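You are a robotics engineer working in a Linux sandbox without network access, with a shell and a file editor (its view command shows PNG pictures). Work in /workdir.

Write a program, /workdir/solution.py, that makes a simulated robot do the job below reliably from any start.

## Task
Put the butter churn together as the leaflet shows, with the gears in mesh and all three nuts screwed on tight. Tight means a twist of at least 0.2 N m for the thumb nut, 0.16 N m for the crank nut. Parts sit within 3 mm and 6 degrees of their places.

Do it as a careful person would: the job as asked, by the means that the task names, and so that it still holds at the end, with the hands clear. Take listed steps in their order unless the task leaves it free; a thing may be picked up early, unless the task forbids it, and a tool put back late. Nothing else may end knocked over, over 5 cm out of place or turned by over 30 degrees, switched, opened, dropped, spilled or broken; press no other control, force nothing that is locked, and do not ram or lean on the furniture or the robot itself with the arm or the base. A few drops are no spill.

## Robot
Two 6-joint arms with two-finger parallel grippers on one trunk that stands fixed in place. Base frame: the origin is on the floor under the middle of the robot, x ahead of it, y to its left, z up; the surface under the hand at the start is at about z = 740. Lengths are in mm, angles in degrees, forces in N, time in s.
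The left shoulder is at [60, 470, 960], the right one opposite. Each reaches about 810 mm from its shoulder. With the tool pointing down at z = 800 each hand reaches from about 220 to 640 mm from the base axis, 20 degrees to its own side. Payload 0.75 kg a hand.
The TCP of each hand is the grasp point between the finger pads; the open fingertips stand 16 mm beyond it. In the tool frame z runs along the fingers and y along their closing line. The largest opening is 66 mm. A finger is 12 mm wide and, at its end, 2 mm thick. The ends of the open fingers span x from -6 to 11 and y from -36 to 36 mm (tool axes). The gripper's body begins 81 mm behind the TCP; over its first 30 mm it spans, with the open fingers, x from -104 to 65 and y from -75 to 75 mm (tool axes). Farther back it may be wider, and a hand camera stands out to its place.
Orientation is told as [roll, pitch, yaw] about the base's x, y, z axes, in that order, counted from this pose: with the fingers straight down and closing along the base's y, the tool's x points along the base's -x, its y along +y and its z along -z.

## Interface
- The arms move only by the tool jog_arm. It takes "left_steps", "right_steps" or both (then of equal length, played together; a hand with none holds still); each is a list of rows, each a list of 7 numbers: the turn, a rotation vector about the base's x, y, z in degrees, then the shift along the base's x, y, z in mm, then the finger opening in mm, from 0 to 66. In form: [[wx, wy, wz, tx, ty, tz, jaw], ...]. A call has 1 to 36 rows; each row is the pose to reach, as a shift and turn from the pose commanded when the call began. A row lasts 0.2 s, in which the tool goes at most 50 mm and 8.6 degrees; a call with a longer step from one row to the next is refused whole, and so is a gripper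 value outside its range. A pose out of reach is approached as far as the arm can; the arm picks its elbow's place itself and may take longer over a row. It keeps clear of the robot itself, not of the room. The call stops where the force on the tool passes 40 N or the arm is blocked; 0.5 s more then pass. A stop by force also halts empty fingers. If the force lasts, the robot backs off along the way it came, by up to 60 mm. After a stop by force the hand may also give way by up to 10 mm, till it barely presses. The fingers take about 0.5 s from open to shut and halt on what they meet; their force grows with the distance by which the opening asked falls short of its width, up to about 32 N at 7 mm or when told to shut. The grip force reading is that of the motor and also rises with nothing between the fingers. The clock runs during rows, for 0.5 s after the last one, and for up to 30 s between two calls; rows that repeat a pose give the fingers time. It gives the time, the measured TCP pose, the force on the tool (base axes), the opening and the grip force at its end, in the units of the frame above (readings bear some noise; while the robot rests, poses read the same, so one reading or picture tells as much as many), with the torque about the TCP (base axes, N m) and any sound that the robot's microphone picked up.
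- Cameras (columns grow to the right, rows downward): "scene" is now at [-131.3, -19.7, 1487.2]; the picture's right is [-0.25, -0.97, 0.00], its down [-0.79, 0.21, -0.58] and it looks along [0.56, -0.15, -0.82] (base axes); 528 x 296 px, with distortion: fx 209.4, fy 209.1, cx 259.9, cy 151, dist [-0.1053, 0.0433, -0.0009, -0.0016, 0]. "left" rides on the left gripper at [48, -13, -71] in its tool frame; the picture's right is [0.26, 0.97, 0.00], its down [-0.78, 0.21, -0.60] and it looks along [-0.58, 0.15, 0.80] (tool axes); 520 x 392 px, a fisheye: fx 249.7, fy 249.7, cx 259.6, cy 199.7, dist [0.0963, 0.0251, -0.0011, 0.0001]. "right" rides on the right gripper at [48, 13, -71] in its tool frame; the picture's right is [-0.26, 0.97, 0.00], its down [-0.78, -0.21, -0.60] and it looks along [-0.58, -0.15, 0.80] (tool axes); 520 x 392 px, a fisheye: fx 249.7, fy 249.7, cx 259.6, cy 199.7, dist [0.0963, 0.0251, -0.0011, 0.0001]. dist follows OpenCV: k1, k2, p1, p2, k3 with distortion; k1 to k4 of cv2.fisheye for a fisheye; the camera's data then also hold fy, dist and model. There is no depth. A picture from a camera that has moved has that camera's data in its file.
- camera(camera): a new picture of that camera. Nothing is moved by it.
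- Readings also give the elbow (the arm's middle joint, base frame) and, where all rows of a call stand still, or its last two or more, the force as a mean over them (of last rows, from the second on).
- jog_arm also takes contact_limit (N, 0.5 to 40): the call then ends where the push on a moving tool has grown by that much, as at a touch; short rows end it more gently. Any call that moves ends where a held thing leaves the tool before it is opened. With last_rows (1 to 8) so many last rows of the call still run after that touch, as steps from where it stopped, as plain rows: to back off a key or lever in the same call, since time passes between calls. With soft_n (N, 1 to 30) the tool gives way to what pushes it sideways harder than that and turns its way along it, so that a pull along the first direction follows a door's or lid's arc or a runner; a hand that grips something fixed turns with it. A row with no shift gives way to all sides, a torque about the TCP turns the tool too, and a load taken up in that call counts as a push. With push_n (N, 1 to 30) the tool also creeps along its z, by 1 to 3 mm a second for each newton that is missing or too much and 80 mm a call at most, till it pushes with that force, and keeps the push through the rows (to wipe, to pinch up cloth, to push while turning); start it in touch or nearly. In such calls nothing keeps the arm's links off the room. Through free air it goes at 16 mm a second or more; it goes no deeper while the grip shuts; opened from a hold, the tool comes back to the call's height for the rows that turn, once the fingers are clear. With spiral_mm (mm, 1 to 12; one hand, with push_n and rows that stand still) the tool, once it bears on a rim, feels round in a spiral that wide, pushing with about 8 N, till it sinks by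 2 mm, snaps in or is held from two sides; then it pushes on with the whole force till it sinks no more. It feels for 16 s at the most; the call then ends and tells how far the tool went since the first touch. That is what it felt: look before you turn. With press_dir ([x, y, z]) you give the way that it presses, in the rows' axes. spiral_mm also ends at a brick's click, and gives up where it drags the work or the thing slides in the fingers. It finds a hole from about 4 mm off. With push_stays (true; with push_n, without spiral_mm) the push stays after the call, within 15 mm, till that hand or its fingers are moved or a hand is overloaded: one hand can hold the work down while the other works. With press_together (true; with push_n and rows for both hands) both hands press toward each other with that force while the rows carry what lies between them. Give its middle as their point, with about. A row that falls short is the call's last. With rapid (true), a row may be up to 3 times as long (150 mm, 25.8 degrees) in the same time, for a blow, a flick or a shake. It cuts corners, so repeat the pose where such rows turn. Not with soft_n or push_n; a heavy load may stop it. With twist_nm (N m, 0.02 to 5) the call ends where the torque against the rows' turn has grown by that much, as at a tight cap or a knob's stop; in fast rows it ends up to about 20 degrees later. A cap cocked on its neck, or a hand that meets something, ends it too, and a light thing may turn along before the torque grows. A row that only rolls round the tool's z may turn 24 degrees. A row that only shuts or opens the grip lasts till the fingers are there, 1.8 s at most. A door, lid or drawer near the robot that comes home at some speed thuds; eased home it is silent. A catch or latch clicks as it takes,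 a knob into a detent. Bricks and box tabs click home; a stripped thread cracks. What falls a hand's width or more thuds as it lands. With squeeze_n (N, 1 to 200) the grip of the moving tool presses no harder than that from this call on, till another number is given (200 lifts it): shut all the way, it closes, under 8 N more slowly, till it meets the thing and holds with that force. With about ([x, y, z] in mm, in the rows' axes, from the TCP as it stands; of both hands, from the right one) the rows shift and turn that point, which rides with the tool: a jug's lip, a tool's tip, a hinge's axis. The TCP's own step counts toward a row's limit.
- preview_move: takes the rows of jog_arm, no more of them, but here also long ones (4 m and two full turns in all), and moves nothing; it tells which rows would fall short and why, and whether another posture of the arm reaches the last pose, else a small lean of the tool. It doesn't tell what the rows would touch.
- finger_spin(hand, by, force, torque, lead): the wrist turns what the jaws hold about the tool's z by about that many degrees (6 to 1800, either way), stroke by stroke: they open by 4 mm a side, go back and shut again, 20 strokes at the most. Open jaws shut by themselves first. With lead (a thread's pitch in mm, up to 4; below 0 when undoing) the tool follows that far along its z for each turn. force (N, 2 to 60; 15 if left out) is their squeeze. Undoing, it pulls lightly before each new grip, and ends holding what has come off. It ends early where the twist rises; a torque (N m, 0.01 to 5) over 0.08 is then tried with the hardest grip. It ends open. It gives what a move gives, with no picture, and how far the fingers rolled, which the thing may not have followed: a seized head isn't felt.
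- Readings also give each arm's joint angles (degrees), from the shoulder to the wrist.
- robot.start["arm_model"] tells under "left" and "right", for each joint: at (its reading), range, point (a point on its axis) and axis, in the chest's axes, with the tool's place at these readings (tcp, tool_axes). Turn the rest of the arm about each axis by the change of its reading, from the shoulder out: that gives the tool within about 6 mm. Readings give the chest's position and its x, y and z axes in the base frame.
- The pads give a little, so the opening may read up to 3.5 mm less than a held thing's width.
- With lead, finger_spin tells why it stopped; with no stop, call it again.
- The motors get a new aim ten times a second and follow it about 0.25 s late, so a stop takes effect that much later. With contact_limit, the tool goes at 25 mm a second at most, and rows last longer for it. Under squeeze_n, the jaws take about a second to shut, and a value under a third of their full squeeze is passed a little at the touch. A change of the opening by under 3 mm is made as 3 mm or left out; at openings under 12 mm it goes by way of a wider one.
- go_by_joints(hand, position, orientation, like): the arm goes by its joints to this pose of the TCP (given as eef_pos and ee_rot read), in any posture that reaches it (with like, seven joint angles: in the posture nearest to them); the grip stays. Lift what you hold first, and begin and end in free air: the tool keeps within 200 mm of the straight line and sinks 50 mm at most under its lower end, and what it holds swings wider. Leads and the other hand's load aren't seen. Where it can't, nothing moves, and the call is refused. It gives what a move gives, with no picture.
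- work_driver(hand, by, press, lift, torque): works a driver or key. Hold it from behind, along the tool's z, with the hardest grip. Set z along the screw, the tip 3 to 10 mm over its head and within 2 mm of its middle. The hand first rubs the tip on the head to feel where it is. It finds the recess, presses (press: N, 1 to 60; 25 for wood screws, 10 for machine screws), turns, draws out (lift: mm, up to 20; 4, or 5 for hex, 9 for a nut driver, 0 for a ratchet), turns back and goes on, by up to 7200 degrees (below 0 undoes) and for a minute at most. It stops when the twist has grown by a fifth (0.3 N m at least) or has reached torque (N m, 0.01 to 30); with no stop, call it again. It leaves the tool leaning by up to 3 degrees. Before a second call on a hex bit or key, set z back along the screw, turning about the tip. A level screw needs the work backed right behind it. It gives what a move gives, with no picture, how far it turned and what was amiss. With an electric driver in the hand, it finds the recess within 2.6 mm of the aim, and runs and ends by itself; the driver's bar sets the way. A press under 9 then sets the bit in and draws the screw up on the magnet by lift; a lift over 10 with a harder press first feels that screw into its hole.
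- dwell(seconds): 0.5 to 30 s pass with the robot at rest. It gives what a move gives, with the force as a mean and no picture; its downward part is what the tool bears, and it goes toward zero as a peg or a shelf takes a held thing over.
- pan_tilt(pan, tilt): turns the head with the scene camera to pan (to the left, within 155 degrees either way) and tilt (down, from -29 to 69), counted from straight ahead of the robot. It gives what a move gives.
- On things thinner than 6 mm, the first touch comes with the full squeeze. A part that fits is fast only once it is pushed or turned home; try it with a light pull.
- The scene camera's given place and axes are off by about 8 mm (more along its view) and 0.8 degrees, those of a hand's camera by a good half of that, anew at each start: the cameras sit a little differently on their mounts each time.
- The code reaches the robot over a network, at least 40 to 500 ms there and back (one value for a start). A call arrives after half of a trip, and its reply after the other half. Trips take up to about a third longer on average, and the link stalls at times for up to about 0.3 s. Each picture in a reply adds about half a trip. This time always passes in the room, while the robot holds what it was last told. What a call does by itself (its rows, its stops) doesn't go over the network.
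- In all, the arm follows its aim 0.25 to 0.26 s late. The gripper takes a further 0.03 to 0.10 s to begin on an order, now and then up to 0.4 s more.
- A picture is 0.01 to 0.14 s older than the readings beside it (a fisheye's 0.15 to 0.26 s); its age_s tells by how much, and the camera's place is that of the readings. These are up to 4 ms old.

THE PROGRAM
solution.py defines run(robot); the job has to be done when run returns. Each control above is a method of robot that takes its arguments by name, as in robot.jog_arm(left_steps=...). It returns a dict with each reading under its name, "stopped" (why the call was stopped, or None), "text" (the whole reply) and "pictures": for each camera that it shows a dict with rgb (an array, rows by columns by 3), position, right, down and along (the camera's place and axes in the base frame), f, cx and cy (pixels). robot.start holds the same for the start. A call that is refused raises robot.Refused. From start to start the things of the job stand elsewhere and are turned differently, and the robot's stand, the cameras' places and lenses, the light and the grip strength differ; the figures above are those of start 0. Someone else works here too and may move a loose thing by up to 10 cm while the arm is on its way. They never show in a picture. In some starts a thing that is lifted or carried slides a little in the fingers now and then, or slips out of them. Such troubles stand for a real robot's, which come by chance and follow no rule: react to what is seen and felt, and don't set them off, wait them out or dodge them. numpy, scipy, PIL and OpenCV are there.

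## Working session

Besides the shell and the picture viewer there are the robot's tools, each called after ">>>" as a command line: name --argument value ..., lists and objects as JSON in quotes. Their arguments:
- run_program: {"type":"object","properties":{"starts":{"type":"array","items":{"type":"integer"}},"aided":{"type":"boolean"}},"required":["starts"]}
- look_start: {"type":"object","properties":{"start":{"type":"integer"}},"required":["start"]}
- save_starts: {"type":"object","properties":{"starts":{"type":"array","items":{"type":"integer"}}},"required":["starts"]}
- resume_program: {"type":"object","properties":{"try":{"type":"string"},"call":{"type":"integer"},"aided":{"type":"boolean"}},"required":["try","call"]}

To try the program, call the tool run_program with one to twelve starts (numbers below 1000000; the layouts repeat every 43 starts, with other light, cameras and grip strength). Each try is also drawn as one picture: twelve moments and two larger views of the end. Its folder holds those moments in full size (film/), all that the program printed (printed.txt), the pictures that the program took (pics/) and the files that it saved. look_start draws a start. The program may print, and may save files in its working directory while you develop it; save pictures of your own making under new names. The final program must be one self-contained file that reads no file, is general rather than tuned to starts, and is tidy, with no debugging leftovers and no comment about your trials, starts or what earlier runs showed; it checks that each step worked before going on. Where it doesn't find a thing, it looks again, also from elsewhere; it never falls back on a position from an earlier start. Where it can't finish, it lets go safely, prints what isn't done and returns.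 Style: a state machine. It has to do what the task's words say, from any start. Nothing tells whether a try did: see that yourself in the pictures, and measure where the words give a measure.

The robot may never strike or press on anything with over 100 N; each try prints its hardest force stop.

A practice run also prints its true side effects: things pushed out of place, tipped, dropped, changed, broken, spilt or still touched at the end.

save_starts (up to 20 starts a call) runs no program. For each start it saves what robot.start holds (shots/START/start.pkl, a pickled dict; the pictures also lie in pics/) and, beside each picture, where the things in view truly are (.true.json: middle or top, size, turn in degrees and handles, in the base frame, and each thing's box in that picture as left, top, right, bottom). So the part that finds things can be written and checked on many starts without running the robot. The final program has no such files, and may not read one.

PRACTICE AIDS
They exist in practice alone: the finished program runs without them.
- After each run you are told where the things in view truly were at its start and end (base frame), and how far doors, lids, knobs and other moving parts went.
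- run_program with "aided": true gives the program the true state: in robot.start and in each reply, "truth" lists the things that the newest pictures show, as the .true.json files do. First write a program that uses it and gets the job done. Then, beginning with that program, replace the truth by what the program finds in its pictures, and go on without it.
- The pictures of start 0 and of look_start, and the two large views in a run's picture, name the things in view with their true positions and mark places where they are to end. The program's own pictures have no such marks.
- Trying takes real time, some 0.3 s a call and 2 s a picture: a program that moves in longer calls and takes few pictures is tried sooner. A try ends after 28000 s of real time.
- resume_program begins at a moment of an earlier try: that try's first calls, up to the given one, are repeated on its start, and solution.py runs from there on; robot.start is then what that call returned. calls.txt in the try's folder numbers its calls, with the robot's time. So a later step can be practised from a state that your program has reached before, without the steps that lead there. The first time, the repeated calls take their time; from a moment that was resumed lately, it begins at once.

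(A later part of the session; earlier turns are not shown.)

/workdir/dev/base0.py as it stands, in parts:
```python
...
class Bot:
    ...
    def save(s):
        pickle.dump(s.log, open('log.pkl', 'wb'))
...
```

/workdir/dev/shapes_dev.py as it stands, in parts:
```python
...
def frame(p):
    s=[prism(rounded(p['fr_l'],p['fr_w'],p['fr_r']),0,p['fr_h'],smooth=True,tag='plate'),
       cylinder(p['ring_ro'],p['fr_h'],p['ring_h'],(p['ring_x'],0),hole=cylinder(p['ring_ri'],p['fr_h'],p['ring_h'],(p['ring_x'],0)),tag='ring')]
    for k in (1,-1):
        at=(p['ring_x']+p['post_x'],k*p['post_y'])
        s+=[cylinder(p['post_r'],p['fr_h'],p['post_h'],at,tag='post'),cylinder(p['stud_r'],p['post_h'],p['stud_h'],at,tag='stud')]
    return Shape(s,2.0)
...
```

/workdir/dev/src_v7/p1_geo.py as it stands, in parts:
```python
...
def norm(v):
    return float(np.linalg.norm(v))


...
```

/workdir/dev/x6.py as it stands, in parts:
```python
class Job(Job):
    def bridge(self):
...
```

```bash
cd /workdir; ls runs/070_start31/pics | tail -6; python3 - <<'E'
from PIL import Image
import glob
tiles=[]
for s in range(30,40):
    fs=sorted(glob.glob(f'runs/070_start{s}/pics/*_right.png'))
    tiles.append((s,fs[-1]))
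print(tiles)
W,H=390,294
im=Image.new('RGB',(W*4,H*3))
from PIL import ImageDraw
for i,(s,f) in enumerate(tiles):
    t=Image.open(f).convert('RGB').resize((W,H)); ImageDraw.Draw(t).text((5,5),str(s),fill=(255,255,0)); im.paste(t,((i%4)*W,(i//4)*H))
a=Image.open('runs/070_start31/film/11_1261s.png').convert('RGB'); print(a.size)
w,h=a.size
im.paste(a.crop((int(w*.27),int(h*.35),int(w*.52),int(h*.68))).resize((W,H),Image.LANCZOS),(2*W,2*H))
a=Image.open('runs/070_start31/film/01_34s.png').convert('RGB')
im.paste(a.crop((int(w*.27),int(h*.35),int(w*.52),int(h*.68))).resize((W,H),Image.LANCZOS),(3*W,2*H))
im.save('pics/final_m.png')
E
```

```text
755_right.json
755_right.png
757_right.json
757_right.png
834_right.json
834_right.png
[(30, 'runs/070_start30/pics/734_right.png'), (31, 'runs/070_start31/pics/834_right.png'), (32, 'runs/070_start32/pics/719_right.png'), (33, 'runs/070_start33/pics/738_right.png'), (34, 'runs/070_start34/pics/739_right.png'), (35, 'runs/070_start35/pics/804_right.png'), (36, 'runs/070_start36/pics/764_right.png'), (37, 'runs/070_start37/pics/770_right.png'), (38, 'runs/070_start38/pics/767_right.png'), (39, 'runs/070_start39/pics/861_right.png')]
(640, 400)
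```

View /workdir/pics/final_m.png

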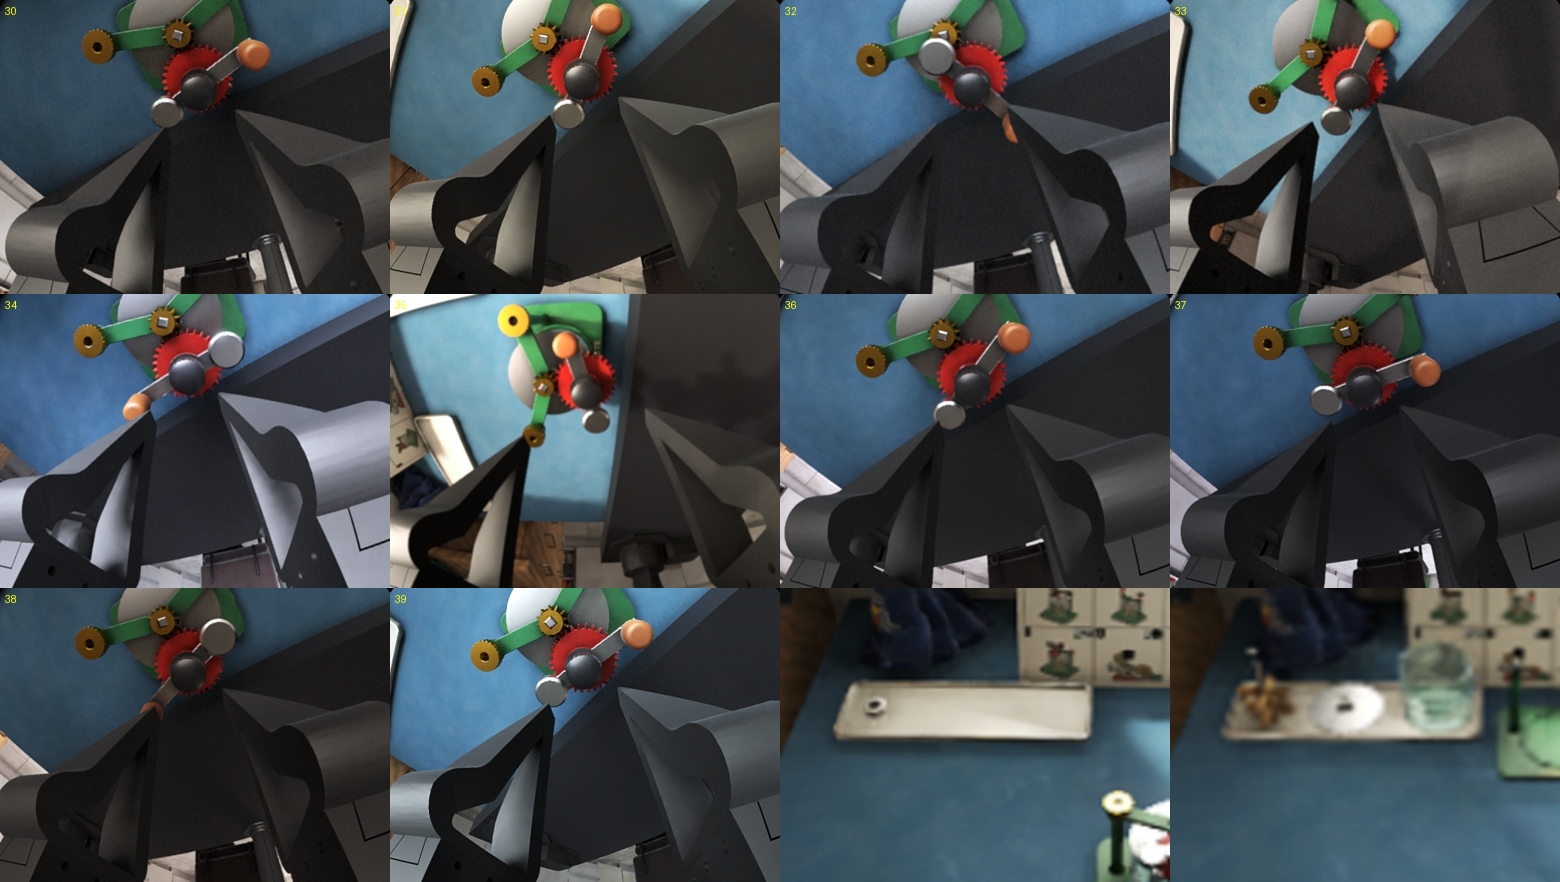

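```bash
cd /workdir; python3 - <<'E'
import numpy as np
# frame(x,y,turn), jar, paddle, lid, bridge(x,y,turn), small, large, thumb a, thumb b, crank nut
D={30:[(299,-39,-96),(298,-40),(299,-40),(299,-40),(289,-38,-96),(299,-40),(257,-35),(327,22),(314,-105),(257,-34)],
31:[(289,-60,-90),(290,-61),(290,-61),(290,-61),(280,-61,-90),(290,-62),(247,-61),(311,4),(311,-124),(247,-61)],
32:[(285,-58,-89),(286,-59),(286,-59),(286,-59),(275,-58,-89),(286,-59),(243,-59),(306,6),(308,-122),(243,-59)],
33:[(290,-55,-90),(291,-55),(291,-55),(291,-56),(281,-55,-90),(291,-56),(249,-55),(312,9),(312,-119),(248,-55)],
34:[(287,-45,-96),(286,-44),(287,-44),(287,-44),(277,-43,-96),(287,-44),(245,-39),(315,17),(302,-111),(245,-40)],
35:[(281,-60,-89),(281,-58),(281,-59),(281,-58),(271,-60,-89),(281,-59),(239,-60),(302,4),(304,-124),(239,-60)],
36:[(292,-58,-91),(293,-60),(292,-59),(293,-59),(282,-58,-91),(292,-59),(250,-58),(315,5),(313,-123),(250,-58)],
37:[(296,-43,-97),(296,-44),(297,-43),(296,-44),(286,-41,-98),(296,-44),(254,-36),(326,18),(309,-109),(254,-37)],
38:[(292,-60,-91),(292,-60),(293,-60),(292,-59),(283,-59,-91),(293,-60),(251,-58),(316,4),(313,-124),(250,-59)],
39:[(291,-44,-99),(292,-44),(292,-44),(292,-44),(281,-42,-99),(292,-45),(249,-37),(322,16),(303,-110),(249,-37)]}
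want=[(0,0),(0,0),(0,0),(-10,0),(0,0),(-42,0),(22,64),(22,-64),(-42,0)]
print('    jar pad lid bri sm  lg  tn1 tn2 cn')
for s,d in D.items():
    a=np.radians(d[0][2]+90);R=np.array([[np.cos(a),-np.sin(a)],[np.sin(a),np.cos(a)]])
    print(s,' '.join(f'{np.linalg.norm(R.T@(np.array(p[:2])-d[0][:2])-w):.1f}' for p,w in zip(d[1:],want)))
E
grep -n -i -E "stopped|passed" runs/070_start35/calls.txt | cut -c1-200 | head; head -3 runs/070_start35/calls.txt | cut -c1-200; grep -n "def start_thread" -A62 src/p6_hand.py
```

```text
    jar pad lid bri sm  lg  tn1 tn2 cn
30 1.4 1.0 1.0 0.1 1.0 0.5 0.7 0.2 0.7
31 1.4 1.4 1.4 1.4 2.2 1.0 0.0 0.0 1.0
32 1.4 1.4 1.4 0.2 1.4 0.3 0.4 0.4 0.3
33 1.0 1.0 1.4 1.0 1.4 1.0 0.0 0.0 0.0
34 1.4 1.0 1.0 1.0 1.0 1.6 0.9 0.2 0.7
35 2.0 1.0 2.0 0.2 1.0 0.7 0.4 0.4 0.7
36 2.2 1.0 1.4 0.2 1.0 0.7 0.6 0.6 0.7
37 1.0 1.0 1.0 0.8 1.0 1.9 0.4 1.1 0.9
38 0.0 1.0 1.0 1.3 1.0 1.6 1.0 0.4 0.3
39 1.0 1.0 1.0 0.5 1.4 0.7 0.8 0.7 0.7
1 1.0 s go_by_joints
2 4.7 s jog_arm
3 5.5 s go_by_joints
380:    def start_thread(self, seat):
381-        """Stands the nut on its stud and gives it a first turn, in which it has to stay there."""
382-        nut = self.cargo
383-
384-        def off_stud():
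385-            self.watch()
386-            return self.gap_to(raised(self.bench.frame.pose @ seat, nut.seat.entry))[:3]
387-
388-        self.dip(self.gap_to(raised(self.bench.frame.pose @ seat, nut.seat.entry - 5))[:3], nut.held[:3, 3])
389-        for attempt in range(7):
390-            gap = off_stud()
391-            if norm(gap[:2]) < 1.2 + 0.1 * attempt and abs(gap[2]) < SEATED:
392-                break
393-            self.peck(0.8 * gap * (1, 1, 0), nut.held[:3, 3])
394-        if norm(gap[:2]) > 3.5 or abs(gap[2]) > 2 * SEATED or tilt_of(self.pose @ pose(axes=DOWN)) > 8:
395-            raise Trouble(f'the {nut.name} does not stand straight on its stud')
396-        before, angle = self.pose, self.joints[5]
397-        stopped = self.roll(STROKE - angle, 12, twist_nm=0.15)['stopped']
398-        nut.turned = self.joints[5] - angle
399-        drawn_down = (before - self.pose)[2, 3] > 0.45 * PITCH * nut.turned / 360
400-        if stopped or norm(off_stud()[:2]) > (3.2 if drawn_down else 1.8):
401-            self.roll(-nut.turned, 16)
402-            raise Trouble(f'the thread of the {nut.name} did not take')
403-        self.bench.mount(nut, self.pose @ nut.held)
404-        nut.held, self.cargo = None, None
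405-
406-    def around(self, nut, height=0.0):
407-        """The tool's pose, rolled as it is now, that pinches a nut on its stud."""
408-        height += nut.still_to_go + nut.grip.tip + 1 + FINGERTIP
409-        return nut.pose @ upright(0, 0, height, yaw_of(inv(nut.pose) @ self.pose @ pose(axes=DOWN))) @ pose(axes=DOWN)
410-
411-    def check_around(self, nut, leeway):
412-        if norm(self.miss(self.around(nut), nut.grip.pinch)[:2]) > leeway:
413-            raise Trouble(f'the fingers do not stay around the {nut.name}')
414-
415-    def regrip(self, nut, firmly=False):
416-        """Opens, rolls back well above the bridge and shuts again; a firm grip has the nut in the pads' middle."""
417-        self.relax()
418-        self.grip(nut.grip.opening - 4)
419-        self.settle(self.around(nut, 4), nut.grip.pinch, (2, 2.5, 3))
420-        self.check_around(nut, 5)
421-        self.roll(-STROKE - self.joints[5], 23)
422-        self.check_around(nut, 10)
423-        self.settle(self.around(nut) @ pose((-PAD_MIDDLE * firmly, 0, 2 * firmly)), nut.grip.pinch, (1, 1.5, 1.5))
424-        self.clasp(nut.name, nut.grip.width)
425-
426-    def run_down(self, nut):
427-        """Turns a nut stroke by stroke till it is nearly down, and notes the twist that the wrist reads meanwhile."""
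428-        while nut.turned < nut.thread.turn - 60:
429-            if self.joints[5] > STROKE - 25 or self.jaw > 0:
430-                self.regrip(nut)
431-            angle = self.joints[5]
432-            self.roll(min(STROKE - 12 - angle, nut.thread.turn - 50 - nut.turned), 16, twist_nm=0.15)
433-            nut.turned += self.joints[5] - angle
434-            if self.reply['stopped']:
435-                break
436-            self.idle_twists.append(self.twist)
437-
438-    def wrench(self, nut):
439-        """Turns on in small steps till the nut is tight or the fingers slide on it; gives the greatest twist."""
440-        self.regrip(nut, firmly=True)
441-        most, borne = 0.0, 0
442-        while (most < nut.thread.twist and borne < 70 and self.joints[5] < STROKE - 12
```

>>> run_program --starts '[40,41,42]' --aided false

```text
start 40: the program ran to its end; ended at 1178 s after 688 calls; force stops 0; side effects: none; picture: runs/071_start40/film.png
truly, at the start (base frame, mm): churn frame middle [532.0, 38.0, 814.0], turned -89.0 degrees; churn jar middle [591.0, 201.0, 796.0], turned -90.0 degrees; churn paddle middle [550.0, 474.0, 817.0], turned 67.0 degrees; churn lid middle [589.0, 334.0, 759.0], turned -90.0 degrees; churn bridge middle [578.0, -180.0, 768.0], turned -90.0 degrees; small gear middle [538.0, -112.0, 754.0], turned -90.0 degrees; large gear middle [456.0, -128.0, 760.0], turned -90.0 degrees; crank middle [280.0, -224.0, 757.0], turned 81.0 degrees; thumb nut middle [540.0, -360.0, 747.0], turned -78.0 degrees; thumb nut middle [500.0, -308.0, 753.0], turned -145.0 degrees; crank nut middle [498.0, -230.0, 755.0], turned -90.0 degrees; tablet dish middle [490.0, 895.0, 910.0], turned 180.0 degrees; coffee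 jug middle [627.0, 700.0, 975.0], turned 0.0 degrees; enamel tray middle [518.0, -210.0, 747.0], turned -90.0 degrees; right buffet top drawer middle [575.0, 900.0, 776.0], slid to 0.0 (shut 0.0, open 290.0); radio volume knob middle [749.0, 688.0, 956.0], turned to 0.0 degrees (shut 0.0, open 270.0)
truly, at the end (base frame, mm): churn frame middle [292.0, -42.0, 814.0], turned -98.0 degrees; churn jar middle [293.0, -42.0, 802.0], turned -125.0 degrees; churn paddle middle [293.0, -42.0, 829.0], turned 2.0 degrees; churn lid middle [293.0, -42.0, 859.0], turned -134.0 degrees; churn bridge middle [283.0, -40.0, 895.0], turned -98.0 degrees; small gear middle [292.0, -43.0, 890.0], turned -88.0 degrees; large gear middle [251.0, -36.0, 895.0], turned -79.0 degrees; crank middle [248.0, -37.0, 919.0], turned -169.0 degrees; thumb nut middle [323.0, 19.0, 888.0], turned 172.0 degrees; thumb nut middle [305.0, -108.0, 888.0], turned 111.0 degrees; crank nut middle [250.0, -36.0, 919.0], turned -67.0 degrees; enamel tray middle [518.0, -210.0, 747.0], turned -90.0 degrees; enamel tray middle [589.0, 320.0, 750.0], turned -90.0 degrees; coffee jug middle [627.0, 700.0, 975.0], turned 0.0 degrees
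truly, parts that move: right buffet top drawer slides from 0 (shut) to 290 (open) mm: 0 at the start, 0 to 0 on the way, 0 at the end; radio volume knob turns from 0 (shut) to 270 (open) degrees: 0 at the start, 0 to 0 on the way, 0 at the end; radio tuning knob turns from 0 (shut) to 270 (open) degrees: 0 at the start, 0 to 0 on the way, 0 at the end
pick: the first thumb nut is not where it was
The churn is put together.

start 41: the program ran to its end; ended at 1258 s after 701 calls; force stops 0; side effects: none; picture: runs/071_start41/film.png
truly, at the start (base frame, mm): churn frame middle [534.0, -66.0, 814.0], turned -90.0 degrees; churn jar middle [591.0, 101.0, 796.0], turned -90.0 degrees; churn paddle middle [547.0, 354.0, 817.0], turned -124.0 degrees; churn lid middle [589.0, 234.0, 759.0], turned -90.0 degrees; churn bridge middle [578.0, -280.0, 768.0], turned -90.0 degrees; small gear middle [538.0, -212.0, 754.0], turned -90.0 degrees; large gear middle [456.0, -228.0, 760.0], turned -90.0 degrees; crank middle [296.0, -317.0, 757.0], turned 113.0 degrees; thumb nut middle [593.0, -408.0, 753.0], turned -90.0 degrees; thumb nut middle [528.0, -408.0, 753.0], turned -90.0 degrees; crank nut middle [498.0, -330.0, 755.0], turned -90.0 degrees; enamel tray middle [518.0, -310.0, 747.0], turned -90.0 degrees
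truly, at the end (base frame, mm): churn frame middle [287.0, -58.0, 814.0], turned -88.0 degrees; churn jar middle [289.0, -58.0, 802.0], turned -100.0 degrees; churn paddle middle [288.0, -58.0, 829.0], turned 176.0 degrees; churn lid middle [289.0, -58.0, 859.0], turned -137.0 degrees; churn bridge middle [278.0, -58.0, 895.0], turned -88.0 degrees; small gear middle [288.0, -59.0, 890.0], turned -94.0 degrees; large gear middle [244.0, -59.0, 895.0], turned -76.0 degrees; crank middle [243.0, -56.0, 919.0], turned 104.0 degrees; thumb nut middle [311.0, -121.0, 888.0], turned 121.0 degrees; thumb nut middle [307.0, 7.0, 888.0], turned -158.0 degrees; crank nut middle [245.0, -59.0, 919.0], turned -98.0 degrees; enamel tray middle [518.0, -310.0, 747.0], turned -90.0 degrees; coffee jug middle [627.0, 600.0, 975.0], turned 0.0 degrees; enamel tray middle [589.0, 220.0, 750.0], turned -90.0 degrees
truly, parts that move: radio tuning knob turns from 0 (shut) to 270 (open) degrees: 0 at the start, 0 to 0 on the way, 0 at the end; radio volume knob turns from 0 (shut) to 270 (open) degrees: 0 at the start, 0 to 0 on the way, 0 at the end
The churn is put together.

start 42: the program ran to its end; ended at 1306 s after 747 calls; force stops 0; side effects: none; picture: runs/071_start42/film.png
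truly, at the start (base frame, mm): churn frame middle [523.0, 90.0, 814.0], turned -90.0 degrees; churn jar middle [591.0, 251.0, 796.0], turned -90.0 degrees; churn paddle middle [546.0, 487.0, 817.0], turned -170.0 degrees; churn lid middle [589.0, 384.0, 759.0], turned -90.0 degrees; churn bridge middle [578.0, -130.0, 768.0], turned -90.0 degrees; small gear middle [538.0, -62.0, 754.0], turned -90.0 degrees; large gear middle [456.0, -78.0, 760.0], turned -90.0 degrees; crank middle [275.0, -210.0, 757.0], turned -1.0 degrees; thumb nut middle [613.0, -241.0, 753.0], turned 17.0 degrees; thumb nut middle [485.0, -263.0, 753.0], turned -55.0 degrees; crank nut middle [473.0, -189.0, 755.0], turned -40.0 degrees; enamel tray middle [589.0, 370.0, 750.0], turned -90.0 degrees; enamel tray middle [518.0, -160.0, 747.0], turned -90.0 degrees; butter churn leaflet middle [748.0, 90.0, 873.0], turned -90.0 degrees
truly, at the end (base frame, mm): churn frame middle [295.0, -44.0, 814.0], turned -102.0 degrees; churn jar middle [297.0, -44.0, 802.0], turned -133.0 degrees; churn paddle middle [296.0, -45.0, 829.0], turned 119.0 degrees; churn lid middle [297.0, -44.0, 859.0], turned -149.0 degrees; churn bridge middle [285.0, -42.0, 895.0], turned -102.0 degrees; small gear middle [296.0, -45.0, 890.0], turned -151.0 degrees; large gear middle [254.0, -36.0, 895.0], turned -116.0 degrees; crank middle [256.0, -33.0, 919.0], turned 63.0 degrees; thumb nut middle [329.0, 14.0, 888.0], turned -134.0 degrees; thumb nut middle [304.0, -111.0, 888.0], turned 134.0 degrees; crank nut middle [253.0, -36.0, 919.0], turned 4.0 degrees; enamel tray middle [589.0, 370.0, 750.0], turned -90.0 degrees; enamel tray middle [518.0, -160.0, 747.0], turned -90.0 degrees
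truly, parts that move: radio tuning knob turns from 0 (shut) to 270 (open) degrees: 0 at the start, 0 to 0 on the way, 0 at the end; radio volume knob turns from 0 (shut) to 270 (open) degrees: 0 at the start, 0 to 0 on the way, 0 at the end
pick: the second thumb nut is not where it was
The churn is put together.
```

```bash
cd /workdir; cmp solution.py runs/071_start40/solution.py && cmp solution.py runs/070_start30/solution.py && echo same; cat runs/070_start35/printed.txt | cut -c1-160; python3 - <<'E'
from PIL import Image, ImageDraw
import glob
W,H=390,294
im=Image.new('RGB',(W*3,H*2))
for i,s in enumerate((40,41,42)):
    f=sorted(glob.glob(f'runs/071_start{s}/pics/*_right.png'))[-1]
    t=Image.open(f).convert('RGB').resize((W,H)); ImageDraw.Draw(t).text((5,5),str(s),fill=(255,255,0)); im.paste(t,(i*W,0))
    a=Image.open(sorted(glob.glob(f'runs/071_start{s}/film/*.png'))[-1]).convert('RGB')
    im.paste(a.crop((110,60,530,377)).resize((W,H),Image.LANCZOS),(i*W,H))
im.save('pics/final_m2.png')
fs=sorted(glob.glob('runs/070_start35/pics/*_right.png'))
print(len(fs),[f.split('/')[-1][:3] for f in fs])
E
```

```text
same
put_on: the right arm was stopped: stopped in row 3 (right hand): the force on the tool passed its limit at 40 N (the readings are from after the stop); the com
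The churn is put together.
103 ['000', '024', '027', '029', '032', '052', '055', '057', '059', '075', '077', '124', '127', '129', '132', '275', '277', '279', '281', '288', '292', '294', '297', '300', '304', '307', '309', '311', '313', '322', '327', '329', '334', '336', '338', '340', '411', '413', '415', '418', '420', '433', '436', '445', '447', '449', '451', '461', '467', '469', '472', '474', '476', '563', '565', '567', '569', '571', '584', '587', '590', '595', '598', '602', '604', '607', '609', '611', '620', '624', '626', '630', '632', '637', '639', '643', '645', '647', '650', '652', '658', '662', '664', '667', '669', '673', '677', '679', '683', '686', '688', '690', '692', '700', '704', '706', '714', '716', '719', '721', '724', '802', '804']
```

View /workdir/pics/final_m2.png

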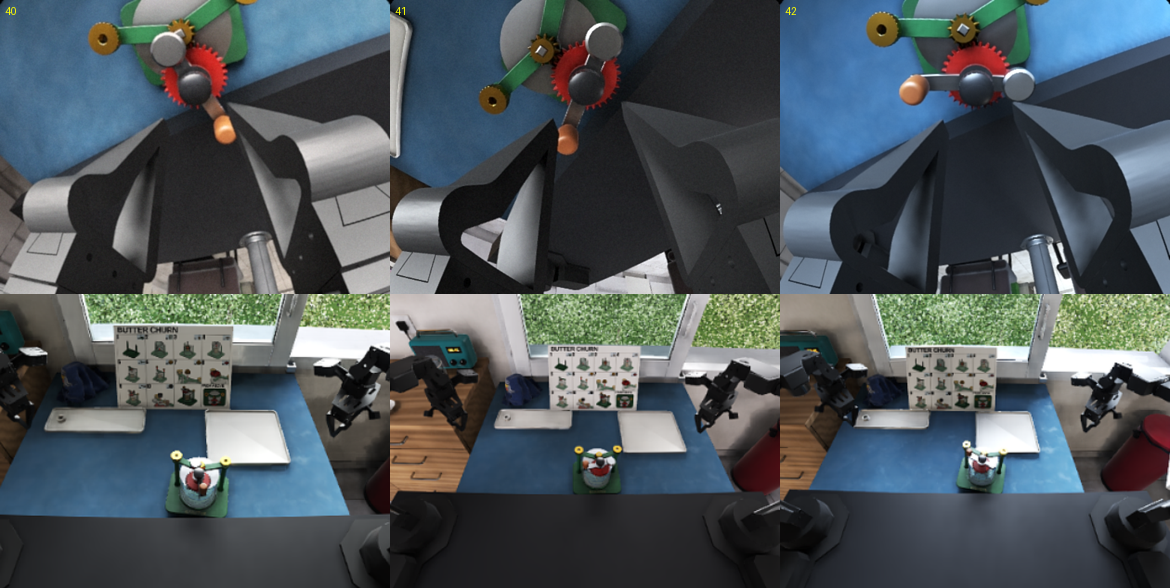

